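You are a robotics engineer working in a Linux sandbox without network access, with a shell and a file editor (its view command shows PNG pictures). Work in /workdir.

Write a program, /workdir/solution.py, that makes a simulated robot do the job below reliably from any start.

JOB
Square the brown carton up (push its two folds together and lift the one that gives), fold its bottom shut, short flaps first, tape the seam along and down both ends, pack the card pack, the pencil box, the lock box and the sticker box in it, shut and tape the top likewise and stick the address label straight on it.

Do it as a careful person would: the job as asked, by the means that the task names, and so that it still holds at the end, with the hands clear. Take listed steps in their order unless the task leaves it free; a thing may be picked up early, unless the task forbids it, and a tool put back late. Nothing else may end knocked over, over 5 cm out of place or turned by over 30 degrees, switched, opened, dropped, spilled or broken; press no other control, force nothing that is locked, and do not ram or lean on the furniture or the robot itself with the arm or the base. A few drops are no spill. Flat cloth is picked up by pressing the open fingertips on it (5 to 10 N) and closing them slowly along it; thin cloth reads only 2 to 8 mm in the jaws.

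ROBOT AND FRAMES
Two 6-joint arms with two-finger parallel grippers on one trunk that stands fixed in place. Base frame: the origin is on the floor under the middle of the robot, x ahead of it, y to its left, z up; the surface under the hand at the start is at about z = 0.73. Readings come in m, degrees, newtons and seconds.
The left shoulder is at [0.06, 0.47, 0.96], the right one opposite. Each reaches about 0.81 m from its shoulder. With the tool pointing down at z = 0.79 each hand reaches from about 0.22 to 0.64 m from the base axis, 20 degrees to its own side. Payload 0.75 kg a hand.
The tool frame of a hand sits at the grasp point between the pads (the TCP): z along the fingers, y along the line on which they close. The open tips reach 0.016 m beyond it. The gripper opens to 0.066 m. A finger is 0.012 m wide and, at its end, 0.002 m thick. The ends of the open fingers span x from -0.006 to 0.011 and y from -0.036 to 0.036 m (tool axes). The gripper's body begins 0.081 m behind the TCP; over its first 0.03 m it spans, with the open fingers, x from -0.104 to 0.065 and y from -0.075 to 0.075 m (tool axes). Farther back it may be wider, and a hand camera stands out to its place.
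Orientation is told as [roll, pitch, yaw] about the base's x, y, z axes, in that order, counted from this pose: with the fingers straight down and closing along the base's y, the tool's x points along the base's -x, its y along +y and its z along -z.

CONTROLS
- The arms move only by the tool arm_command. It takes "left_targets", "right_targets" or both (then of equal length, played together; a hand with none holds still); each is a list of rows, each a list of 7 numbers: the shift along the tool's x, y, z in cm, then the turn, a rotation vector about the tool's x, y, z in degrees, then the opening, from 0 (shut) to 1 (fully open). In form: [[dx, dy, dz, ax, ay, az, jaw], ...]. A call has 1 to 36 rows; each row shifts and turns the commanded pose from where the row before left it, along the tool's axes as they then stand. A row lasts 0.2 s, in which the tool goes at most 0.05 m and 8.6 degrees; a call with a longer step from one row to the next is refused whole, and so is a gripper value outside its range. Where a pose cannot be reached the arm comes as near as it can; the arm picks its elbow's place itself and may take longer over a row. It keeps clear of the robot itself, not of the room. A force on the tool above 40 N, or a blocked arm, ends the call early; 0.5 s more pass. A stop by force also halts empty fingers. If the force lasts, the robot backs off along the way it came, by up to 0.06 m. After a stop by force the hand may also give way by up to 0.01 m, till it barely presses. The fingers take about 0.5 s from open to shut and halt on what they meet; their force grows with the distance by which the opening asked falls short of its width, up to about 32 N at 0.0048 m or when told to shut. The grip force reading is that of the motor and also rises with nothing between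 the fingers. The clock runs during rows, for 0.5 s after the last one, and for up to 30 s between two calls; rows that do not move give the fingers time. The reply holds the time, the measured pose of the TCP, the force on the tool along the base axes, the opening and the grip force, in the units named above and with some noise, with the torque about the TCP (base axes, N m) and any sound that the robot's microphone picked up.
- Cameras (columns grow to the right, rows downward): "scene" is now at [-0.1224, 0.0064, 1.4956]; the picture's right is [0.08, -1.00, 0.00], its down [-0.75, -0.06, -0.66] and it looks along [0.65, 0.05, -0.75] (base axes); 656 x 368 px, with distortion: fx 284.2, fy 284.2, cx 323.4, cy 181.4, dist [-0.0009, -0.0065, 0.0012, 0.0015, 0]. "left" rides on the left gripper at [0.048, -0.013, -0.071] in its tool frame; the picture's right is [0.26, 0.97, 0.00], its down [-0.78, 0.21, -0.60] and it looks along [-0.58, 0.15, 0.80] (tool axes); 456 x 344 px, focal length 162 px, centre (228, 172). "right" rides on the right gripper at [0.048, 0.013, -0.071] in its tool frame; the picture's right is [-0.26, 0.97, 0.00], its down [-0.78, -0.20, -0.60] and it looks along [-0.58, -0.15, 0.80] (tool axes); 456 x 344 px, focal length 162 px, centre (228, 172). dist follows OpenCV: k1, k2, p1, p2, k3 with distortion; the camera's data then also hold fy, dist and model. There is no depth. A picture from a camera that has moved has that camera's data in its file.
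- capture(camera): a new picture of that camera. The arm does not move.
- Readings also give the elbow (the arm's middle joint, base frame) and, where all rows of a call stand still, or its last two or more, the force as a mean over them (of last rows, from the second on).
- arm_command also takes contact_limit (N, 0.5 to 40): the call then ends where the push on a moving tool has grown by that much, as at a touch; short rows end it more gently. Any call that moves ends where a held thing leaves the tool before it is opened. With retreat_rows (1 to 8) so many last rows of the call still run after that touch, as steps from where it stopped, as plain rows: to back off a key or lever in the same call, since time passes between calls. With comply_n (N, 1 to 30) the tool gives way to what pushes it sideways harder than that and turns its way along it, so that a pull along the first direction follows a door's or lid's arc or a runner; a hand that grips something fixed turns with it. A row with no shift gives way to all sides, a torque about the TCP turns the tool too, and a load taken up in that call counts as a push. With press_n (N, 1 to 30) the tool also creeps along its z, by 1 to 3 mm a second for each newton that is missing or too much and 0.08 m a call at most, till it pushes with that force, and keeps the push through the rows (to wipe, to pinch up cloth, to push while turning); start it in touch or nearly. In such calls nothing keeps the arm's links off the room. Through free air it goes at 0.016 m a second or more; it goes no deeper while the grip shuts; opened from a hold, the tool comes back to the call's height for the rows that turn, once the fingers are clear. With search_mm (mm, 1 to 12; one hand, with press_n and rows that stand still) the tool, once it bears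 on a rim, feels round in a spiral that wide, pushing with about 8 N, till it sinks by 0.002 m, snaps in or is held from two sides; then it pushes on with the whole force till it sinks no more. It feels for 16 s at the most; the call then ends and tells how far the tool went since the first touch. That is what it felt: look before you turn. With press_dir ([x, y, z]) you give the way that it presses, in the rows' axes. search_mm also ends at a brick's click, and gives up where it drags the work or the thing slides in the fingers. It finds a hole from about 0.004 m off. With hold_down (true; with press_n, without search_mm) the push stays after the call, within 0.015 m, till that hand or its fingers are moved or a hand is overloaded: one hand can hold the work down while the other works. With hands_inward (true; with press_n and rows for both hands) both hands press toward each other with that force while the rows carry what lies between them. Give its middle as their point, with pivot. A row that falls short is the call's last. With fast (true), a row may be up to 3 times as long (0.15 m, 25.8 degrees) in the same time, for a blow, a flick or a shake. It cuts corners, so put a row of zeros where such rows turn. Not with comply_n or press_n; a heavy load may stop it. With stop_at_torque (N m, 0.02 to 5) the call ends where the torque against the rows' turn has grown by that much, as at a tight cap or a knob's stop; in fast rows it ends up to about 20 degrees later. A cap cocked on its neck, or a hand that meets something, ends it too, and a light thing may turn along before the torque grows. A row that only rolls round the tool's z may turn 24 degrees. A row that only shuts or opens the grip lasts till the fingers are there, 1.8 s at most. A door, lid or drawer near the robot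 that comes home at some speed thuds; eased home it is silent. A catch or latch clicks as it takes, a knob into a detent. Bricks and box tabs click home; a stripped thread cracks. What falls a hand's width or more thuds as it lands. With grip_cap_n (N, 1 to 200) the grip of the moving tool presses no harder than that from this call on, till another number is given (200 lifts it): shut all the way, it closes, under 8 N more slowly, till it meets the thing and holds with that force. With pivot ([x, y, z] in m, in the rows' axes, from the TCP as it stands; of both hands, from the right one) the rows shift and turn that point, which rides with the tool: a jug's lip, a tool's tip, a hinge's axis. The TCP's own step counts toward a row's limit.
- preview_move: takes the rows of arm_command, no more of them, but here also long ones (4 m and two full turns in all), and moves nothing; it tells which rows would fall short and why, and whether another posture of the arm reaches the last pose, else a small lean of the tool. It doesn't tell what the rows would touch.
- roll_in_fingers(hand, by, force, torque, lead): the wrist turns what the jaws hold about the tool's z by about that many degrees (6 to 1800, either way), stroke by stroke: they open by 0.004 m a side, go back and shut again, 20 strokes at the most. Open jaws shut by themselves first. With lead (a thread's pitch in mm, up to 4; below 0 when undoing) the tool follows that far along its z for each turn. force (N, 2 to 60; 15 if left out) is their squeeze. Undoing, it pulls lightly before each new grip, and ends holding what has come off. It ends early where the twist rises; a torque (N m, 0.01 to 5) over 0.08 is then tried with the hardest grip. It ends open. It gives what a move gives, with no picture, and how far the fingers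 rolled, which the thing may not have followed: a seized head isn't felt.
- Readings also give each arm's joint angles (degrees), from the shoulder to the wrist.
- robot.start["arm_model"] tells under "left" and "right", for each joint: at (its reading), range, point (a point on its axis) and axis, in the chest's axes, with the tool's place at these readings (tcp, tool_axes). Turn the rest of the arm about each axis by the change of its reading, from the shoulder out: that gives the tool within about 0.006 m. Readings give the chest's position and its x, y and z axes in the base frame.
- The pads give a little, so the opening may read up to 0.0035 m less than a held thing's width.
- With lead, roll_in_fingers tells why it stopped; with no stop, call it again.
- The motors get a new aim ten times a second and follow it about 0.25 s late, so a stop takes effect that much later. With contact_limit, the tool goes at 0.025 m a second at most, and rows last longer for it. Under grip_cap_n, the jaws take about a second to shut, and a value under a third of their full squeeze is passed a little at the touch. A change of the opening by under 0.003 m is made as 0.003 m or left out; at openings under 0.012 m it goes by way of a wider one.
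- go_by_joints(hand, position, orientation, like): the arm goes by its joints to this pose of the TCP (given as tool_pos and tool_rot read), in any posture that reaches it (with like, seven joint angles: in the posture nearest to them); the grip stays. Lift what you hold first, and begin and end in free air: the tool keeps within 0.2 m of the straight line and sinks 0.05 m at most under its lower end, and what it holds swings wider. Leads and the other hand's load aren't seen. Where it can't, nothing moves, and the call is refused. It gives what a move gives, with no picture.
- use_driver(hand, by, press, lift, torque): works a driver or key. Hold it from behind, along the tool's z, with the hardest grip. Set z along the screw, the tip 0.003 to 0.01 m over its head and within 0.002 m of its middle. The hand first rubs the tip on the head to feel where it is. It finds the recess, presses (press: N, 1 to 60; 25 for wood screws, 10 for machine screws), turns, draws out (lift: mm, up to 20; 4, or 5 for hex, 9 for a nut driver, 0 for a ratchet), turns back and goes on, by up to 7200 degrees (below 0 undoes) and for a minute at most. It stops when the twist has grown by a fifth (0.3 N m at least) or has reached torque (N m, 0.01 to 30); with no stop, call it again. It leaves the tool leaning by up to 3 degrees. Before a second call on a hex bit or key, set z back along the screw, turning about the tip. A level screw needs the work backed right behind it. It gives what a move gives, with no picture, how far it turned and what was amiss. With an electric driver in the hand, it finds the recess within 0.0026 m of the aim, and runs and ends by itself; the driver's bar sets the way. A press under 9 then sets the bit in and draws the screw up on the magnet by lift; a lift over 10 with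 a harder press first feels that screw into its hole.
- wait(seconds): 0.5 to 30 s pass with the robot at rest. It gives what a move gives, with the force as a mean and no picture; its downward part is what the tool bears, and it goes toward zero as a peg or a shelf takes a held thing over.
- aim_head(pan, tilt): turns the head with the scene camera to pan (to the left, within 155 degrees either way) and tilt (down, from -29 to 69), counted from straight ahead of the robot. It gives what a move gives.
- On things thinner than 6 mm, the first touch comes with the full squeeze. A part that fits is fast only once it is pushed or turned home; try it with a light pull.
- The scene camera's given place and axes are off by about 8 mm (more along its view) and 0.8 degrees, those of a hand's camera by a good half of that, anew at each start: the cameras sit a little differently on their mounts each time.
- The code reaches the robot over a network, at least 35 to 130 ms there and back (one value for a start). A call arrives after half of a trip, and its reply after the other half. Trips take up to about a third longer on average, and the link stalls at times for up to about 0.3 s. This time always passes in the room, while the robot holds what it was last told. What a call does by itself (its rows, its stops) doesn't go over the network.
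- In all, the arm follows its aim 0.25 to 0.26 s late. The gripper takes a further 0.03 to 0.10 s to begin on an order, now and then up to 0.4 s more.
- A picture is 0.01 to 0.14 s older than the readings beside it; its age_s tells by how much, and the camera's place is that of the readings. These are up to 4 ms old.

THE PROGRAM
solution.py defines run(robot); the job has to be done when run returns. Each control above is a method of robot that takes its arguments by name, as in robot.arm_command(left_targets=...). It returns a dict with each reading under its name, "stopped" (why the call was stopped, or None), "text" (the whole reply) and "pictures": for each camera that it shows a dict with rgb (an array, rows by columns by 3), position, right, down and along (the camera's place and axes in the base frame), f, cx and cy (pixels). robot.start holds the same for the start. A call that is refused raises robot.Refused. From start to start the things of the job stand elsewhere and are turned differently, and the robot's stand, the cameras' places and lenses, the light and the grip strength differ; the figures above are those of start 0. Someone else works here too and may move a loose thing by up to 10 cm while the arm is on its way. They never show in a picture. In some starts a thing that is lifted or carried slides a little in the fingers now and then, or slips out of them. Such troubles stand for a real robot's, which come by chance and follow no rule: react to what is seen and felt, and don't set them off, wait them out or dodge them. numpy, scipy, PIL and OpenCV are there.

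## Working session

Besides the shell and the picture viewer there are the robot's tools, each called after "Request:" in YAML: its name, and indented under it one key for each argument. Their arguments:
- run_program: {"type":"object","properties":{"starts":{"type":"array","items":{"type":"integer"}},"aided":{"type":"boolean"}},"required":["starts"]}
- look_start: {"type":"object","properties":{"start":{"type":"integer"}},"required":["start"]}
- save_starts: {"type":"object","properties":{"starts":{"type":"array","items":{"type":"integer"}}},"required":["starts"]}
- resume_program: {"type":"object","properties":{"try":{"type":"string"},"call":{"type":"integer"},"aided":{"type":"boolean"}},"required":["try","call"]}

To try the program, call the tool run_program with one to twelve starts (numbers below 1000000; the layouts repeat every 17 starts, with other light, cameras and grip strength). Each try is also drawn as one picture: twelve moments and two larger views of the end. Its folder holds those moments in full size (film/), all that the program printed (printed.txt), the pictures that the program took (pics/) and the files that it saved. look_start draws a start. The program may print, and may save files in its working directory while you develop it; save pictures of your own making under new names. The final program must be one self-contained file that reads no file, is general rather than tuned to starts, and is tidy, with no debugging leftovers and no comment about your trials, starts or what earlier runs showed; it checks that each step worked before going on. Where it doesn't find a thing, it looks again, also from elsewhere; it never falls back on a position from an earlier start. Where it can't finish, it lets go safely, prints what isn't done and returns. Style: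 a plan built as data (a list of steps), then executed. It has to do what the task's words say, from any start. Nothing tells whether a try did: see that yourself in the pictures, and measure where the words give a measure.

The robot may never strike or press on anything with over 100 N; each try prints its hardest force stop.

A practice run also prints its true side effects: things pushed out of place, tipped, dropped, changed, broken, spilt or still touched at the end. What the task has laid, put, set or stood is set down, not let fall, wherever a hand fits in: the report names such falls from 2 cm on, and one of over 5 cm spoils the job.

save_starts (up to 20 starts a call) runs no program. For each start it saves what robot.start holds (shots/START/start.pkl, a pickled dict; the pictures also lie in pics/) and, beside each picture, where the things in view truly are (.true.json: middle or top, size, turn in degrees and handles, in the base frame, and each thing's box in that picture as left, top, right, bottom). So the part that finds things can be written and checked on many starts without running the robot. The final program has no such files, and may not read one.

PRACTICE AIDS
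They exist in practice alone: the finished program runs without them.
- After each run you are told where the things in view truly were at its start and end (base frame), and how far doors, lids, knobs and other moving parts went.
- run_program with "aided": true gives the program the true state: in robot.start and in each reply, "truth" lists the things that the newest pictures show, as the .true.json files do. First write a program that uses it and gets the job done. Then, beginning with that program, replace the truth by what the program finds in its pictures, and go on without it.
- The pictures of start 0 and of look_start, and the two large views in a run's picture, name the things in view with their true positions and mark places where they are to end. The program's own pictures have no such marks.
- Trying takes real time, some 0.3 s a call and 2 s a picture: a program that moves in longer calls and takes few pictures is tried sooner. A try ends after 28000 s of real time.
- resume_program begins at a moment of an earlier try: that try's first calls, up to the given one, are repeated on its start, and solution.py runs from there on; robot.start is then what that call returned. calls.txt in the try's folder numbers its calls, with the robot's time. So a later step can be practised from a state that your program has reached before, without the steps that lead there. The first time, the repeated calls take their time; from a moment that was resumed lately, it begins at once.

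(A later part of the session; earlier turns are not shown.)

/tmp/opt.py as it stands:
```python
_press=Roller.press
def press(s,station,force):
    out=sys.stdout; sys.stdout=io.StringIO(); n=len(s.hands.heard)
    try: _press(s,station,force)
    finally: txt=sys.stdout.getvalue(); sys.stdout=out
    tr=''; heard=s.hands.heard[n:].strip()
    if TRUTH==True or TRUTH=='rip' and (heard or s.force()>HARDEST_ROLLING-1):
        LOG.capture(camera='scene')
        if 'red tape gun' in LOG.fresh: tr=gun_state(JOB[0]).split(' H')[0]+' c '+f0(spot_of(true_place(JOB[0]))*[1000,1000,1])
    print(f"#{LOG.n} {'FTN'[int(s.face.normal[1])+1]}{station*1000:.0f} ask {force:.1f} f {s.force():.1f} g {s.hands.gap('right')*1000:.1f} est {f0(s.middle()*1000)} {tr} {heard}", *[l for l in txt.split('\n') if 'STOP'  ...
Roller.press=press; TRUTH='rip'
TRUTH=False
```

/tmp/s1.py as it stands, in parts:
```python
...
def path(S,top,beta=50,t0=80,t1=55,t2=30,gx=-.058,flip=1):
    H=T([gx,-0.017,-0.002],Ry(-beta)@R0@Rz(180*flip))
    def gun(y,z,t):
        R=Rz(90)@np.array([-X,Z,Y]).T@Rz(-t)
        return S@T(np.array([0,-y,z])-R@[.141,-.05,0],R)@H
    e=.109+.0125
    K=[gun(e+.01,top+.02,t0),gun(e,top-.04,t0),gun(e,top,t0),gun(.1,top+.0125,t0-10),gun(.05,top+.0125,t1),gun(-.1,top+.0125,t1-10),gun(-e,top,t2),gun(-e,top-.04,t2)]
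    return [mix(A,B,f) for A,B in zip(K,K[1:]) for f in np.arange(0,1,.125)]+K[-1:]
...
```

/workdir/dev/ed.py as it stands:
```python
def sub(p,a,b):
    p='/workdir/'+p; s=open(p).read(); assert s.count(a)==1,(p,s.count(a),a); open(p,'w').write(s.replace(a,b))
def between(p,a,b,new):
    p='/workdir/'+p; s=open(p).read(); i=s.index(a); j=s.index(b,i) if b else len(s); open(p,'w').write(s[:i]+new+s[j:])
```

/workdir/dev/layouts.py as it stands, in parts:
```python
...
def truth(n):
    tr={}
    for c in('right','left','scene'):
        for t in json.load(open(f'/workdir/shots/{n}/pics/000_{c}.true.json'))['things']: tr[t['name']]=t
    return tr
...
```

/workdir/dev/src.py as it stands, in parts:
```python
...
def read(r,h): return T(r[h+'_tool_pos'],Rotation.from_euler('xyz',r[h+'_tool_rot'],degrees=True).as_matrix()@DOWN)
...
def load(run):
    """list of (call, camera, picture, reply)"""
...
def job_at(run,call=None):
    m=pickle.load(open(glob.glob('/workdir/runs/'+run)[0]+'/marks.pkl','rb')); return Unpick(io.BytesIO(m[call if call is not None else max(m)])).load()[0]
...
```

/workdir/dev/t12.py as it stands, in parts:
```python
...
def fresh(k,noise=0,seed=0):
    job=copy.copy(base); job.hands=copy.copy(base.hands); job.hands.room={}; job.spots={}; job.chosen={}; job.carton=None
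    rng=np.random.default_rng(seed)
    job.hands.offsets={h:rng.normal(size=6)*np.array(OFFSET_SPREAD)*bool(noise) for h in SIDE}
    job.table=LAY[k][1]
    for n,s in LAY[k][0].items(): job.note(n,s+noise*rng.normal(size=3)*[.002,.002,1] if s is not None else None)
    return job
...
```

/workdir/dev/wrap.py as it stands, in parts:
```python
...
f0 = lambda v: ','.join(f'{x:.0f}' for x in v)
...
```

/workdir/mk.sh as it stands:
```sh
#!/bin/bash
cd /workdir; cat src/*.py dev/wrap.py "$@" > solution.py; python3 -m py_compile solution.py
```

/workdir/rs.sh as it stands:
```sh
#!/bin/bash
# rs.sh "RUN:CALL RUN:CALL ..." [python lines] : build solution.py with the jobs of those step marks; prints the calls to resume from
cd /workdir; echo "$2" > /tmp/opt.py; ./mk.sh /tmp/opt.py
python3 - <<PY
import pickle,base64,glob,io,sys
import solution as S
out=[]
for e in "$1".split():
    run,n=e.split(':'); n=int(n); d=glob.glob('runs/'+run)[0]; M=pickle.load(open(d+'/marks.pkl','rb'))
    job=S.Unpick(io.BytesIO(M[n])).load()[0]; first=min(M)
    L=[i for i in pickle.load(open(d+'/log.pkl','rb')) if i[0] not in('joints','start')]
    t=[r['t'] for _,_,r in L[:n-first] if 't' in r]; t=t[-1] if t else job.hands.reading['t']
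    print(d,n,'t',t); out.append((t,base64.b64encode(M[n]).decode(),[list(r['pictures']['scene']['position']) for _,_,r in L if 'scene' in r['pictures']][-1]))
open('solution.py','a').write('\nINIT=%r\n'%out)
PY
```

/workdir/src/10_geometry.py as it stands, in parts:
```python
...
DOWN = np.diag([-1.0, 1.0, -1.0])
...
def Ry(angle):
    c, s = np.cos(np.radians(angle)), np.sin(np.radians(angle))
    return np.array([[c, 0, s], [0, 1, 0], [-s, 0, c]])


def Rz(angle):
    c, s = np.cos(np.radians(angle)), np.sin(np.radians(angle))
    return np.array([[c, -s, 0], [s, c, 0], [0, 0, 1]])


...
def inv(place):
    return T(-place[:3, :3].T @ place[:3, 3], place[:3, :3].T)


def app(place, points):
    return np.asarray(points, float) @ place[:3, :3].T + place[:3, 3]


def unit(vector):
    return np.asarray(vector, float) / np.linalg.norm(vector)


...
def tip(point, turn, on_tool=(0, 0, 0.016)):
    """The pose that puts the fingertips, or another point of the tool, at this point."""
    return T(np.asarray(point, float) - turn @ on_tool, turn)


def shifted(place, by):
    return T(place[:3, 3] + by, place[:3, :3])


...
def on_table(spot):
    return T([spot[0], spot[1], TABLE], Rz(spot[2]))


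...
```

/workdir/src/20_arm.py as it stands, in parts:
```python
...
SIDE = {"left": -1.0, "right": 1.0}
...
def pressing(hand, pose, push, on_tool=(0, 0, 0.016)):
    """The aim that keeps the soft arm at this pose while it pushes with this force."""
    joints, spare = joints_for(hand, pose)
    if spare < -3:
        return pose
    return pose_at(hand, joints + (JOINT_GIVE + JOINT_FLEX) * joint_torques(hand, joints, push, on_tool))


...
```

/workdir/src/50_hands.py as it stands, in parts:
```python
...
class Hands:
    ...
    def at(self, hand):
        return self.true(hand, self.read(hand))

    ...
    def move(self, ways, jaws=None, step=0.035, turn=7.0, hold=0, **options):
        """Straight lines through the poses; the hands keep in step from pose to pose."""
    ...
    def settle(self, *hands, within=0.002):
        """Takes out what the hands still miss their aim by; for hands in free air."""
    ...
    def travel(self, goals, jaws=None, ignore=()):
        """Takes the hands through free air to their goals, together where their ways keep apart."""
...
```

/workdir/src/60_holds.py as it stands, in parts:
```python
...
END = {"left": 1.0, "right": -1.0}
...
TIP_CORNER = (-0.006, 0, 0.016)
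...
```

```bash
cd /workdir; grep -n "^FOLD_LEANS\|^OPENING" -A3 src/*.py | cut -c1-220; sed -n 71,90p src/20_arm.py; cat > dev/t21.py <<'EOF'
import sys,re; sys.path.insert(0,'/workdir/dev')
from src import *
# true offsets of the fingertips from the folds, as believed, before each squeeze
for d in sorted(glob.glob('/workdir/runs/115_*')):
    txt=open(d+'/log.txt').read(); L=[i for i in pickle.load(open(d+'/log.pkl','rb')) if i[0]!='joints']; M=pickle.load(open(d+'/marks.pkl','rb'))
    for m in re.finditer(r'== (\d+) \[\d+\] square the carton up\n(.*?)(?===|\Z)',txt,re.S):
        c=int(m.group(1)); job=job_at(os.path.basename(d),c); tr={}
        for _,_,r in L[:c+3]:
            for t in r.get('truth',[]): tr[t['name']]=t
        t=tr['brown carton inside']; ts=np.array([*(np.array(t['top'])+Rz(t['yaw']+90)@[.04,0,0])[:2],t['yaw']+90]); F=inv(on_table(ts)); o=[]
        for n in [int(x) for x in re.findall(r'#(\d+) \d+s (?:square_up|squeeze):move',m.group(2))][1:4]:
            job.hands.reading=L[n][2]; o.append(' '.join(h[0]+'%.0f,%.0f,%.0f'%tuple(app(F@job.hands.at(h),TIP_CORNER)*1000) for h in SIDE))
        e=job.spots.get('flat',ts)-ts
        print(d[-7:],'err',(Rz(-ts[2])@[*e[:2],0])[:2].round(3)*1000,round(e[2],1),'|',' | '.join(o),'TROUBLE' if 'Trouble' in m.group(2) else 'ok')
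EOF
python3 dev/t21.py
```

```text
src/62_sketches.py:5:FOLD_LEANS = {"left": 13, "right": 22}
src/62_sketches.py:6:OPENING = np.array([[35, 0, 20, 20, 12], [80, 0, 45, 10, 8], [105, 12, 55, 0, 8], [135, 25, 70, 0, 8], [110, 8, 60, 0, 6], [85, 0, 50, 0, 2]])
src/62_sketches.py-7-LYING_SKEW = -20.0
src/62_sketches.py-8-TOGGLE_OUT = ((0.032, -0.005, 0.005, 25, 5), (0.012, -0.015, 0.04, 15, 10), (-0.005, -0.03, 0.075, 12, 15), (-0.01, -0.04, 0.12, 12, 15))
src/62_sketches.py-9-STANDING, SPREAD = T([0.012, 0.009, 0], Rz(-45)), -27.0
def finger_points(jaw):
    half = jaw * WIDE_OPEN / 2
    return np.array([[x * (0.006 + 0.28 * back), side * (half + 0.003 + 0.27 * back), 0.016 - back]
                     for back in np.linspace(0, 0.072, 5) for x in (-1, 1) for side in (-1, 1)])


def hand_points(pose, jaw):
    return app(pose, np.vstack([HAND_BODY, finger_points(jaw)]))


def forearm_points(hand, joints):
    elbow, wrist = chain(hand, joints)[1][2:4]
    return elbow + (wrist - elbow) * np.linspace(0, 1, 9)[:, None]


def off_the_robot(points):
    """How far points keep from the plate that the arms stand on."""
    return np.maximum(points[..., 0] - 0.185, points[..., 2] - 0.86).min()


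start47 err [-1.  1.] -0.5 | l2,105,5 r-5,-255,5 | l-3,104,4 r-6,-249,6 | l-2,106,4 r-5,-245,37 TROUBLE
start47 err [-1. -1.] -0.3 | l0,104,4 r-4,-255,6 | l-8,94,11 r-7,-242,7 | l-10,89,15 r-9,-222,39 TROUBLE
start47 err [-1. -2.] -0.5 | l2,102,4 r-3,-256,5 | l-1,100,4 r-5,-254,6 | l-1,102,4 r-3,-248,39 ok
start48 err [ 3. -3.] -1.2 | l6,100,5 r1,-273,9 | l0,98,7 r-2,-255,9 | l7,104,7 r-0,-248,39 TROUBLE
start48 err [-0. -1.] -0.8 | l2,102,4 r-2,-271,9 | l-4,100,6 r-4,-253,10 | l3,104,7 r-1,-248,38 TROUBLE
start48 err [-1. -1.] -0.1 | l4,107,4 r7,-265,9 | l-3,102,4 r4,-252,10 | l0,104,5 r6,-246,42 ok
start49 err [-4.  7.] 1.4 | l-5,112,3 r3,-248,6 | l-17,104,2 r3,-247,7 | l-11,111,2 r6,-235,40 ok
start50 err [8. 1.] 0.5 | l9,104,5 r10,-270,6 | l3,101,4 r12,-253,8 | l5,108,5 r15,-243,38 ok
start51 err [-3. -4.] -0.1 | l2,109,6 r-4,-258,7 | l-6,97,7 r1,-258,9 | l-3,108,7 r3,-245,41 TROUBLE
start51 err [-2. -2.] -0.8 | l4,111,6 r-6,-271,6 TROUBLE
start51 err [-1. -5.] -0.7 | l6,109,6 r-2,-274,6 | l-1,97,8 r-0,-259,10 | l2,105,7 r1,-246,41 ok
start52 err [-2.  0.] 0.8 | l-3,105,3 r-2,-258,4 | l-8,106,2 r-1,-248,6 | l-8,107,2 r-3,-246,34 TROUBLE
start52 err [-2.  3.] 1.1 | l-2,106,6 r2,-254,3 | l-9,107,3 r2,-247,5 | l-8,109,3 r2,-244,36 TROUBLE
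start52 err [-1.  3.] 0.9 | l2,113,1 r0,-253,4 | l-6,110,2 r0,-245,4 | l-7,111,3 r1,-241,34 ok
start54 err [4. 0.] 0.3 | l5,104,5 r5,-253,7 | l-1,101,6 r7,-255,7 | l6,109,9 r11,-242,40 TROUBLE
start54 err [ 3. -0.] 0.5 | l6,105,4 r1,-255,6 | l-4,98,6 r0,-256,6 | l0,104,5 r5,-248,38 ok
start55 err [9. 2.] 1.1 | l10,106,5 r18,-264,7 | l4,101,6 r14,-253,7 | l5,104,5 r15,-246,37 ok
start56 err [ 1. -3.] -0.2 | l3,103,4 r0,-258,6 | l-6,98,4 r-3,-255,7 | l-6,101,4 r0,-247,39 ok
start57 err [-2.  3.] 0.4 | l-2,107,5 r1,-250,7 | l-7,103,4 r1,-250,7 | l-3,111,4 r3,-240,41 TROUBLE
start57 err [-3.  5.] 0.8 | l-3,109,4 r0,-250,7 | l-11,104,4 r1,-249,8 | l-6,111,4 r5,-238,40 ok
start60 err [1. 1.] 1.1 | l-1,107,4 r6,-269,7 TROUBLE
start60 err [ 4. -0.] 0.2 | l3,108,4 r2,-272,7 TROUBLE
start60 err [ 4. -0.] 0.2 | l6,104,8 r4,-255,7 | l-24,59,15 r7,-248,11 | l-25,57,14 r5,-222,48 TROUBLE
start61 err [ 5. -1.] -1.6 | l9,109,2 r-3,-254,7 | l4,103,3 r-4,-250,8 | l4,104,3 r-4,-246,38 ok
```

```bash
cd /workdir; cat > dev/b9.py <<'EOF'
def body(job):
    hands=job.hands; rng=np.random.default_rng(int(hands.reading['t'])); out=sys.stdout; sys.stdout=open('moves.txt','w')
    def now():
        LOG.capture(camera='scene'); t=LOG.truth['brown carton inside']
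        lw=[LOG.fresh[n]['now'] if 'left' in n else 180-LOG.fresh[n]['now'] for n in ('brown carton left wall','brown carton back wall') if n in LOG.fresh]
        return on_table([*(np.array(t['top'])+Rz(t['yaw']+90)@[.04,0,0])[:2],t['yaw']+90]),(lw+[-1])[0]
    P=lambda h,y,z,lean: flat @ tip([0,y,z], Rz(-90*END[h]) @ Ry(-lean) @ DOWN, TIP_CORNER)
    Y={'left':0.105,'right':-0.255}; flat,_=now()
    here=lambda h: app(inv(flat)@hands.at(h),TIP_CORNER)
    hands.travel({h:P(h,Y[h]+END[h]*.015,.04,18) for h in SIDE},{h:.7 for h in SIDE})
    for trial in range(N):
      try:
        leans={'left':rng.choice(LL),'right':rng.choice(LR)}; hs={'left':rng.choice(HL)/1000,'right':rng.choice(HR)/1000}
        hands.move({h:P(h,Y[h]+END[h]*.012,.016,leans[h]) for h in SIDE},step=.01)
        hands.move({h:pressing(h,P(h,Y[h]+END[h]*.012,.014*np.sin(np.radians(leans[h]))-.003,leans[h]),-4*Z) for h in SIDE},step=.003,jolts=1,hold=1)
        z0={h:here(h)[2] for h in SIDE}
        hands.move({h:P(h,Y[h]+END[h]*.012,z0[h]+hs[h]+.002,leans[h]) for h in SIDE},step=.004)
        hands.move({h:P(h,Y[h]+END[h]*.002,z0[h]+hs[h],leans[h]) for h in SIDE},step=.004,jolts=1); hands.settle(*SIDE,within=.001)
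        def sq(angle,force):
            a=np.radians(angle); pts={'left':np.array([Y['left'],z0['left']+hs['left']]),'right':np.array([Y['right']+.15*(1-np.cos(a)),z0['right']+hs['right']+.15*np.sin(a)])}
            push=flat[:3,:3]@[0,*unit(pts['left']-pts['right'])*force]; lp=-push*[1,1,0]-DOWNF*force*Z
            left=P('left',*pts['left'],leans['left']); aim=pressing('left',left,lp*min(1,14/max(force,1)),TIP_CORNER)
            give=(aim-pressing('left',left,lp,TIP_CORNER))[:3,3]@flat[:3,1]*flat[:3,1]
            return {'left':aim,'right':pressing('right',shifted(P('right',*pts['right'],leans['right']),give),push,TIP_CORNER)}
        span=lambda: np.linalg.norm(here('left')-here('right'))*1000
        def go(*st):
            a=[sq(*s) for s in st]; hands.move({h:[x[h] for x in a] for h in SIDE},step=.006,turn=4,jolts=1)
        go((0,0),(0,5)); h1={h:(here(h)[2]-z0[h])*1000 for h in SIDE}
        go((0,12)); h2={h:(here(h)[2]-z0[h])*1000 for h in SIDE}; s0=span(); sp=[]
        for st in ([(8,12),(16,12),(24,12)],[(24,17)],[(24,22)]):
            go(*st); sp.append(span()-s0)
            if sp[-1]<-4.5: break
        lw=now()[1]
        print(f"T leans {leans['left']} {leans['right']} z0 {z0['left']*1000:.1f} {z0['right']*1000:.1f} ask {hs['left']*1000:.0f} {hs['right']*1000:.0f} h {h1['left']:.1f} {h1['right']:.1f} h2 {h2['left']:.1f} {h2['right']:.1f} s0 {s0:.0f} span {f0(sp)} LW {lw:.0f}",file=out)
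        if sp[-1]>-20: go((12,10),(0,6),(0,0))
      except Trouble as t: print('T',t,file=out)
      hands.move({h:[shifted(hands.at(h),flat[:3,1]*END[h]*.008+.003*Z),shifted(hands.at(h),flat[:3,1]*END[h]*.012+.02*Z)] for h in SIDE},step=.008,jolts=2)
      flat,lw=now()
      if lw>3: print('T stays',lw,file=out)
    sys.stdout=out
EOF
./rs.sh "115_start47:99 115_start48:$(grep -m1 -o '== [0-9]* .4. square' runs/115_start48/log.txt | cut -d' ' -f2)" "$(cat dev/b9.py)
N=30; LL=[13,13,20]; LR=[22,22,14,30]; HL=[0,0,2]; HR=[1,3,5]; DOWNF=.15"
```

```text
runs/115_start47 99 t 174.4
runs/115_start48 65 t 132.2
```

Request:
resume_program:
  try: "115_start47"
  call: 99
  aided: true

```text
start 47: the program ran to its end; ended at 409 s after 174 calls; force stops 0; side effects: none; picture: runs/116_start47/film.png
truly, at the start (base frame, m): brown carton middle [0.345, -0.176, 0.732], turned -77.0 degrees; card pack middle [0.321, 0.011, 0.742], turned -82.0 degrees; brown carton inside top [0.306, -0.185, 0.808], turned -77.0 degrees; pencil box middle [0.429, 0.049, 0.739], turned 82.0 degrees; lock box middle [0.369, 0.176, 0.746], turned -16.0 degrees; sticker box middle [0.507, 0.195, 0.744], turned -141.0 degrees; address label middle [0.527, 0.012, 0.806], turned -66.0 degrees; brown carton back top flap middle [0.46, -0.303, 0.741], turned to 0.0 degrees (shut 90.0, open 0.0); brown carton back wall middle [0.378, -0.322, 0.741], turned to 178.0 degrees (shut 90.0, open 0.0); brown carton front top flap middle [0.426, -0.157, 0.732], turned to 0.0 degrees (shut 90.0, open 0.0); brown carton back bottom flap middle [0.296, -0.341, 0.741], turned to 0.0 degrees (shut 90.0, open 0.0); brown carton left top flap middle [0.416, -0.129, 0.738],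 turned to 0.0 degrees (shut 90.0, open 0.0); brown carton left wall middle [0.338, -0.147, 0.738], turned to 2.0 degrees (shut 90.0, open 0.0); brown carton front bottom flap middle [0.263, -0.195, 0.732], turned to 0.0 degrees (shut 90.0, open 0.0); brown carton left bottom flap middle [0.26, -0.164, 0.738], turned to 0.0 degrees (shut 90.0, open 0.0); label feeder middle [0.576, 0.034, 0.767], turned -66.0 degrees
truly, at the end (base frame, m): brown carton middle [0.29, -0.04, 0.732], turned -70.0 degrees; card pack middle [0.585, 0.292, 0.742], turned 180.0 degrees; brown carton inside top [0.253, -0.054, 0.808], turned -70.0 degrees; pencil box middle [0.446, 0.293, 0.739], turned 0.0 degrees; lock box middle [0.331, 0.305, 0.746], turned 180.0 degrees; sticker box middle [0.507, 0.195, 0.744], turned -141.0 degrees; address label middle [0.527, 0.012, 0.805], turned -66.0 degrees; brown carton left wall middle [0.28, -0.012, 0.738], turned to 2.0 degrees (shut 90.0, open 0.0); brown carton left bottom flap middle [0.205, -0.04, 0.738], turned to 0.0 degrees (shut 90.0, open 0.0); brown carton left top flap middle [0.355, 0.015, 0.738], turned to 0.0 degrees (shut 90.0, open 0.0); brown carton front bottom flap middle [0.211, -0.069, 0.732], turned to 0.0 degrees (shut 90.0, open 0.0); brown carton front top flap middle [0.369, -0.011, 0.732], turned to 0.1 degrees (shut 90.0, open 0.0); brown carton back wall middle [0.342, -0.181, 0.741], turned to 178.0 degrees (shut 90.0, open 0.0); brown carton back bottom flap middle [0.263, -0.21, 0.741], turned to 0.0 degrees (shut 90.0, open 0.0); brown carton back top flap middle [0.42, -0.152, 0.741], turned to 0.0 degrees (shut 90.0, open 0.0); brown carton right wall middle [0.352, -0.21, 0.734], turned to 2.0 degrees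 (shut 90.0, open 0.0)
truly, parts that move: brown carton back top flap turns from 90 (shut) to 0 (open) degrees: 0 at the start, 0 to 0 on the way, 0 at the end; brown carton back wall turns from 90 (shut) to 0 (open) degrees: 178 at the start, 178 to 178 on the way, 178 at the end; brown carton front top flap turns from 90 (shut) to 0 (open) degrees: 0 at the start, 0 to 0.1 on the way, 0.1 at the end; brown carton back bottom flap turns from 90 (shut) to 0 (open) degrees: 0 at the start, 0 to 0 on the way, 0 at the end; brown carton left top flap turns from 90 (shut) to 0 (open) degrees: 0 at the start, 0 to 0 on the way, 0 at the end; brown carton left wall turns from 90 (shut) to 0 (open) degrees: 2 at the start, 2 to 2 on the way, 2 at the end; brown carton front bottom flap turns from 90 (shut) to 0 (open) degrees: 0 at the start, 0 to 0 on the way, 0 at the end; brown carton left bottom flap turns from 90 (shut) to 0 (open) degrees: 0 at the start, 0 to 0 on the way, 0 at the end
```

```bash
cd /workdir; cat runs/116_*/log.txt | sort -k3,4 -k10,10 | cut -c1-130
```

```text
real 261
T leans 13 22 z0 5.6 4.7 ask 2 3 h 6.5 2.5 h2 12.2 2.4 s0 322 span -12 LW 2
T leans 13 22 z0 18.0 14.0 ask 0 5 h 6.2 3.8 h2 10.9 4.8 s0 320 span -11 LW 2
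T leans 13 30 z0 1.0 6.5 ask 2 3 h 4.8 4.0 h2 10.4 4.1 s0 327 span -9 LW 2
T leans 13 30 z0 1.1 6.5 ask 2 5 h 3.6 2.9 h2 4.5 2.7 s0 354 span -39 LW 2
T leans 13 30 z0 1.2 6.5 ask 0 5 h 1.4 5.1 h2 2.1 4.3 s0 354 span -38 LW 2
T leans 20 22 z0 3.0 4.8 ask 2 3 h 5.9 2.8 h2 10.9 2.2 s0 326 span -11 LW 2
T leans 20 22 z0 3.0 4.5 ask 0 5 h 2.7 4.8 h2 7.2 5.6 s0 343 span -30 LW 2
T leans 20 30 z0 3.1 6.7 ask 2 5 h 7.6 7.5 h2 12.4 7.1 s0 325 span -9 LW 2
T the left arm fell short of its aim
T the left arm fell short of its aim
T the left arm fell short of its aim
T the left arm fell short of its aim
T the left arm fell short of its aim
T the left arm fell short of its aim
T the left arm fell short of its aim
T the left arm fell short of its aim
T the left arm fell short of its aim
T the left arm fell short of its aim
T the left arm fell short of its aim
T the left arm fell short of its aim
T the left arm fell short of its aim
T the left arm fell short of its aim
T the left arm fell short of its aim
T the left arm fell short of its aim
T the left arm fell short of its aim
T the left arm fell short of its aim
T the left arm fell short of its aim
T the left arm fell short of its aim
T the left arm fell short of its aim
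T the left arm fell short of its aim
```

```bash
cd /workdir; python3 - <<'EOF'
exec(open('/workdir/dev/ed.py').read())
sub('dev/b9.py',"""        hands.move({h:P(h,Y[h]+END[h]*.012,z0[h]+hs[h]+.002,leans[h]) for h in SIDE},step=.004)
        hands.move({h:P(h,Y[h]+END[h]*.002,z0[h]+hs[h],leans[h]) for h in SIDE},step=.004,jolts=1); hands.settle(*SIDE,within=.001)
""","""        h='right'; hands.move({h:[P(h,Y[h]+END[h]*.012,z0[h]+hs[h]+.001,leans[h]),P(h,Y[h]+END[h]*.002,z0[h]+hs[h],leans[h])]},step=.004,jolts=1); hands.settle(h,within=.001)
""")
sub('dev/b9.py',"-DOWNF*force*Z\n","-DOWNF*force*Z; dn=-DOWN0*Z\n")
sub('dev/b9.py',"lp*min(1,14/max(force,1)),TIP","lp*min(1,14/max(force,1))+dn,TIP")
sub('dev/b9.py',"pressing('left',left,lp,TIP","pressing('left',left,lp+dn,TIP")
sub('dev/b9.py',"      if lw>3:","      if abs((inv(first)@flat)[1,3])>.05: print('T drifted',file=out); break\n      if lw>3:")
sub('dev/b9.py',"flat,_=now()\n","flat,_=now(); first=flat\n")
EOF
./rs.sh "115_start47:99 115_start48:65" "$(cat dev/b9.py)
N=22; LL=[13,13,19]; LR=[22,22,15]; HL=[0]; HR=[1,3,5]; DOWNF=.1; DOWN0=5"
```

```text
runs/115_start47 99 t 174.4
runs/115_start48 65 t 132.2
```

Request:
resume_program:
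  try: "115_start47"
  call: 99
  aided: true

```text
start 47: the program ran to its end; ended at 454 s after 189 calls; force stops 2, the hardest at 40 N; side effects: none; picture: runs/117_start47/film.png
truly, at the start (base frame, m): brown carton middle [0.345, -0.176, 0.732], turned -77.0 degrees; card pack middle [0.321, 0.011, 0.742], turned -82.0 degrees; brown carton inside top [0.306, -0.185, 0.808], turned -77.0 degrees; pencil box middle [0.429, 0.049, 0.739], turned 82.0 degrees; lock box middle [0.369, 0.176, 0.746], turned -16.0 degrees; sticker box middle [0.507, 0.195, 0.744], turned -141.0 degrees; address label middle [0.527, 0.012, 0.806], turned -66.0 degrees; brown carton back top flap middle [0.46, -0.303, 0.741], turned to 0.0 degrees (shut 90.0, open 0.0); brown carton back wall middle [0.378, -0.322, 0.741], turned to 178.0 degrees (shut 90.0, open 0.0); brown carton front top flap middle [0.426, -0.157, 0.732], turned to 0.0 degrees (shut 90.0, open 0.0); brown carton back bottom flap middle [0.296, -0.341, 0.741], turned to 0.0 degrees (shut 90.0, open 0.0); brown carton left top flap middle [0.416, -0.129, 0.738], turned to 0.0 degrees (shut 90.0, open 0.0); brown carton left wall middle [0.338, -0.147, 0.738], turned to 2.0 degrees (shut 90.0, open 0.0); brown carton front bottom flap middle [0.263, -0.195, 0.732], turned to 0.0 degrees (shut 90.0, open 0.0); brown carton left bottom flap middle [0.26, -0.164, 0.738], turned to 0.0 degrees (shut 90.0, open 0.0); label feeder middle [0.576, 0.034, 0.767], turned -66.0 degrees
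truly, at the end (base frame, m): card pack middle [0.585, 0.292, 0.742], turned 180.0 degrees; brown carton inside top [0.253, -0.1, 0.809], turned -75.0 degrees; pencil box middle [0.446, 0.293, 0.739], turned 0.0 degrees; lock box middle [0.331, 0.305, 0.746], turned 180.0 degrees; sticker box middle [0.507, 0.195, 0.744], turned -141.0 degrees; address label middle [0.527, 0.012, 0.805], turned -66.0 degrees; brown carton left wall middle [0.283, -0.059, 0.751], turned to 11.6 degrees (shut 90.0, open 0.0); brown carton left bottom flap middle [0.206, -0.08, 0.75], turned to 1.3 degrees (shut 90.0, open 0.0); brown carton right wall middle [0.336, -0.264, 0.747], turned to 11.6 degrees (shut 90.0, open 0.0); brown carton left top flap middle [0.36, -0.039, 0.751], turned to 0.0 degrees (shut 90.0, open 0.0); brown carton front bottom flap middle [0.21, -0.112, 0.732], turned to -0.6 degrees (shut 90.0, open 0.0); brown carton right bottom flap middle [0.259, -0.284, 0.747], turned to -0.0 degrees (shut 90.0, open 0.0); brown carton back wall middle [0.328, -0.232, 0.766], turned to 168.4 degrees (shut 90.0, open 0.0); brown carton front top flap middle [0.372, -0.069, 0.732], turned to 0.7 degrees (shut 90.0, open 0.0); brown carton back top flap middle [0.409, -0.211, 0.766], turned to 0.0 degrees (shut 90.0, open 0.0); brown carton back bottom flap middle [0.247, -0.254, 0.766], turned to 0.0 degrees (shut 90.0, open 0.0)
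truly, parts that move: brown carton back top flap turns from 90 (shut) to 0 (open) degrees: 0 at the start, 0 to 0 on the way, 0 at the end; brown carton back wall turns from 90 (shut) to 0 (open) degrees: 178 at the start, 147 to 178 on the way, 168.4 at the end; brown carton front top flap turns from 90 (shut) to 0 (open) degrees: 0 at the start, 0 to 0.8 on the way, 0.7 at the end; brown carton back bottom flap turns from 90 (shut) to 0 (open) degrees: 0 at the start, 0 to 0 on the way, 0 at the end; brown carton left top flap turns from 90 (shut) to 0 (open) degrees: 0 at the start, 0 to 0 on the way, 0 at the end; brown carton left wall turns from 90 (shut) to 0 (open) degrees: 2 at the start, 2 to 33 on the way, 11.6 at the end; brown carton front bottom flap turns from 90 (shut) to 0 (open) degrees: 0 at the start, -1.4 to 0.4 on the way, -0.6 at the end; brown carton left bottom flap turns from 90 (shut) to 0 (open) degrees: 0 at the start, 0 to 2.8 on the way, 1.3 at the end
```

```bash
cd /workdir; cat runs/117_*/log.txt | sort -k3,4 -k10,10 | uniq | cut -c1-130
```

```text
T drifted
real 406
T stays 10.5
T stays 11.4
T stays 11.6
T leans 13 15 z0 0.8 3.1 ask 0 1 h 1.5 0.4 h2 1.7 0.6 s0 353 span -13 LW 30
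T leans 13 15 z0 1.1 2.8 ask 0 1 h 0.2 0.5 h2 0.3 0.5 s0 354 span -0,-0,-0 LW 2
T leans 13 15 z0 1.2 2.7 ask 0 1 h 0.5 2.4 h2 -0.0 2.4 s0 354 span -14 LW 33
T leans 13 15 z0 1.0 2.9 ask 0 3 h 0.1 4.5 h2 0.3 4.4 s0 354 span -2,-7 LW 25
T leans 13 22 z0 0.9 4.8 ask 0 1 h 1.0 0.2 h2 2.3 0.8 s0 351 span -13 LW 32
T leans 13 22 z0 0.9 4.8 ask 0 3 h 0.5 0.4 h2 1.2 0.4 s0 352 span -12 LW 31
T leans 13 22 z0 0.8 4.7 ask 0 5 h 1.8 4.4 h2 2.1 4.7 s0 351 span -12 LW 31
T leans 13 22 z0 0.9 4.9 ask 0 5 h 2.6 5.1 h2 4.2 5.5 s0 351 span -10 LW 26
T leans 13 22 z0 1.0 4.7 ask 0 5 h 0.1 4.9 h2 0.3 4.9 s0 353 span -10 LW 30
T leans 13 22 z0 1.1 4.7 ask 0 5 h -0.1 6.7 h2 1.2 5.9 s0 353 span -9 LW 29
T leans 19 15 z0 2.3 2.9 ask 0 3 h 0.2 3.0 h2 0.9 3.1 s0 353 span -14 LW 32
T leans 19 15 z0 2.3 2.7 ask 0 5 h 0.3 4.8 h2 0.4 5.1 s0 354 span -11 LW 29
T leans 19 15 z0 2.5 3.1 ask 0 5 h 0.3 4.6 h2 0.4 4.8 s0 354 span -9 LW 28
T leans 19 22 z0 2.5 4.9 ask 0 5 h 0.1 4.9 h2 0.3 4.9 s0 354 span -32 LW 2
T leans 19 22 z0 2.5 4.9 ask 0 5 h 0.2 5.6 h2 1.6 4.6 s0 354 span -30 LW 2
T leans 19 22 z0 2.7 5.0 ask 0 5 h 0.2 6.5 h2 1.0 5.4 s0 353 span -9 LW 28
T stays 5.1
T stays 5.3
T stays 5.8
T stays 6.1
T stays 6.7
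T stays 8.7
T stays 9.4
T stays 9.9
```

```bash
cd /workdir; head -8 runs/117_*/log.txt | cut -c1-130; grep -v "settle" runs/117_*/moves.txt | head -36 | cut -c1-150
```

```text
T leans 13 15 z0 1.1 2.8 ask 0 1 h 0.2 0.5 h2 0.3 0.5 s0 354 span -0,-0,-0 LW 2
T leans 19 22 z0 2.5 4.9 ask 0 5 h 0.1 4.9 h2 0.3 4.9 s0 354 span -32 LW 2
T leans 19 22 z0 2.5 4.9 ask 0 5 h 0.2 5.6 h2 1.6 4.6 s0 354 span -30 LW 2
T leans 13 15 z0 1.0 2.9 ask 0 3 h 0.1 4.5 h2 0.3 4.4 s0 354 span -2,-7 LW 25
T leans 19 15 z0 2.5 3.1 ask 0 5 h 0.3 4.6 h2 0.4 4.8 s0 354 span -9 LW 28
T stays 5.3
T leans 19 22 z0 2.7 5.0 ask 0 5 h 0.2 6.5 h2 1.0 5.4 s0 353 span -9 LW 28
T stays 5.1
#101 179s body:travel l 308,-4,783 e -1,-1,-0 F 1,-0,2 g 46.0 | r 401,-406,783 e -1,-2,-0 F 1,0,2 g 46.0 | 
#102 180s body:move l 311,-8,761 e 2,-0,1 F -3,7,1 g 46.0 | r 399,-401,760 e -1,-0,-0 F 1,0,2 g 46.0 | 
#103 183s body:move l 310,-7,745 e 3,-4,9 F -0,4,14 g 46.0 | r 397,-400,747 e -0,1,5 F -6,-3,20 g 44.9 | 
#104 184s body:move r 398,-391,747 e -0,0,-1 F 5,-0,-2 g 46.0 | 
#105 186s go:move l 314,-16,746 e 6,4,6 F -4,11,7 g 45.9 | r 394,-381,747 e -0,-0,-0 F 4,0,-2 g 46.0 | 
#106 187s go:move l 312,-19,746 e 7,12,-2 F -5,16,2 g 46.0 | r 395,-383,747 e 4,-12,-0 F 3,-8,1 g 46.0 | 
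#107 190s go:move l 311,-20,746 e 5,10,-1 F -2,11,0 g 46.0 | r 392,-379,805 e 4,-22,-2 F 1,-12,-1 g 46.0 | 
#108 191s go:move l 311,-20,746 e 6,13,-4 F -7,18,4 g 45.9 | r 393,-378,807 e 10,-32,-1 F 7,-18,2 g 46.2 | 
#109 192s go:move l 311,-19,746 e 6,14,-4 F -6,20,6 g 45.9 | r 393,-378,806 e 15,-45,-1 F 7,-26,2 g 46.4 | 
#111 196s go:move l 312,-20,745 e 3,-6,11 F 2,-5,11 g 46.0 | r 398,-386,747 e 1,3,-1 F -5,1,4 g 46.2 | 
#112 198s body:move l 307,-6,758 e -3,2,-7 F 3,-7,-4 g 46.0 | r 402,-397,766 e 1,1,-1 F -1,0,-4 g 46.0 | 
#114 199s body:move l 303,-2,752 e -2,3,-7 F 3,-6,-4 g 46.0 | r 399,-401,759 e 2,-1,0 F -4,-1,2 g 46.0 | 
#115 201s body:move l 303,-1,746 e 0,-1,9 F -6,8,16 g 46.0 | r 399,-400,747 e 5,1,6 F -3,-1,16 g 46.6 | 
#116 203s body:move r 395,-390,750 e 1,1,-2 F 5,-1,-3 g 46.0 | 
#119 206s go:move l 309,-15,746 e 6,2,6 F -1,8,8 g 46.2 | r 393,-383,752 e 2,-2,0 F 3,-2,-3 g 46.0 | 
#120 208s go:move l 308,-17,746 e 6,10,-2 F -2,12,0 g 46.2 | r 393,-383,752 e 6,-13,0 F 5,-10,-2 g 46.0 | 
#121 210s go:move l 301,-30,752 e -1,-4,4 F -1,0,-0 g 46.0 | r 383,-359,812 e -0,-1,-0 F 2,-0,-3 g 46.0 | 
#123 212s body:move l 294,-18,765 e -5,1,-7 F 3,-6,-4 g 46.0 | r 387,-371,833 e 1,-1,1 F -1,0,-4 g 46.0 | 
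#125 215s body:move l 295,-11,756 e -5,2,-3 F -3,7,2 g 46.0 | r 401,-407,760 e 3,-1,1 F -4,1,3 g 46.0 | 
#126 217s body:move l 296,-10,746 e -2,-3,9 F -5,8,16 g 45.7 | r 401,-409,748 e 6,-1,6 F -6,-0,11 g 46.4 | 
#127 219s body:move r 397,-397,752 e 2,-1,-0 F 5,-2,-3 g 46.0 | 
   STOP stopped in row 4 (left hand): the force on the tool passed its limit at 40 N (the readings are from after the 
#131 223s go:move l 300,-21,746 e 1,3,6 F -4,10,6 g 46.0 | r 394,-390,753 e 2,-2,1 F 2,-0,-4 g 46.0 | 
#132 224s go:move l 299,-24,747 e 1,10,-1 F -6,15,1 g 46.0 | r 392,-389,752 e 4,-13,-0 F 1,-8,1 g 46.0 | 
#133 227s go:move l 299,-34,753 e 1,-0,5 F -1,3,1 g 46.0 | r 383,-365,810 e -1,-1,-2 F 5,-0,-3 g 46.0 | 
#135 228s body:move l 291,-18,769 e -4,4,-5 F 2,-6,-4 g 46.0 | r 388,-378,829 e 1,-2,-1 F -0,1,-5 g 46.0 | 
#137 231s body:move l 300,-14,761 e -2,2,1 F -4,7,1 g 46.0 | r 398,-409,758 e -2,-1,-2 F -0,0,2 g 46.0 | 
#138 233s body:move l 302,-14,745 e 2,-2,9 F -1,2,13 g 45.9 | r 398,-411,747 e 1,-2,5 F -7,-2,20 g 45.1 | 
#139 235s body:move r 396,-400,748 e -1,-1,-2 F 4,-0,-3 g 46.0 | 
#142 238s go:move l 305,-24,745 e 4,5,6 F -4,10,8 g 46.0 | r 395,-389,751 e 1,0,2 F 2,0,-2 g 46.0 | 
#143 239s go:move l 302,-27,746 e 3,11,-2 F -2,10,1 g 46.0 | r 394,-389,751 e 4,-11,2 F 4,-8,-1 g 46.0 | 
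#144 242s go:move l 301,-28,746 e 2,10,-1 F -3,12,-0 g 46.0 | r 388,-384,808 e 2,-19,-1 F 2,-10,-2 g 46.0 | 
#145 243s go:move l 301,-27,746 e 2,14,-4 F -5,16,1 g 46.0 | r 388,-376,810 e 6,-23,1 F 7,-15,2 g 45.9 | 
#147 247s go:move l 302,-28,745 e 0,-5,11 F 1,-6,7 g 45.9 | r 398,-397,752 e 1,-0,2 F -3,0,2 g 46.0 | 
#148 249s body:move l 296,-11,760 e -3,5,-5 F 4,-8,-4 g 46.0 | r 400,-408,773 e -1,-0,1 F -1,0,-4 g 46.0 | 
#150 250s body:move l 296,-6,754 e -3,5,-5 F 3,-7,-3 g 46.0 | r 395,-404,761 e -2,-0,1 F 1,-1,2 g 46.0 | 
```

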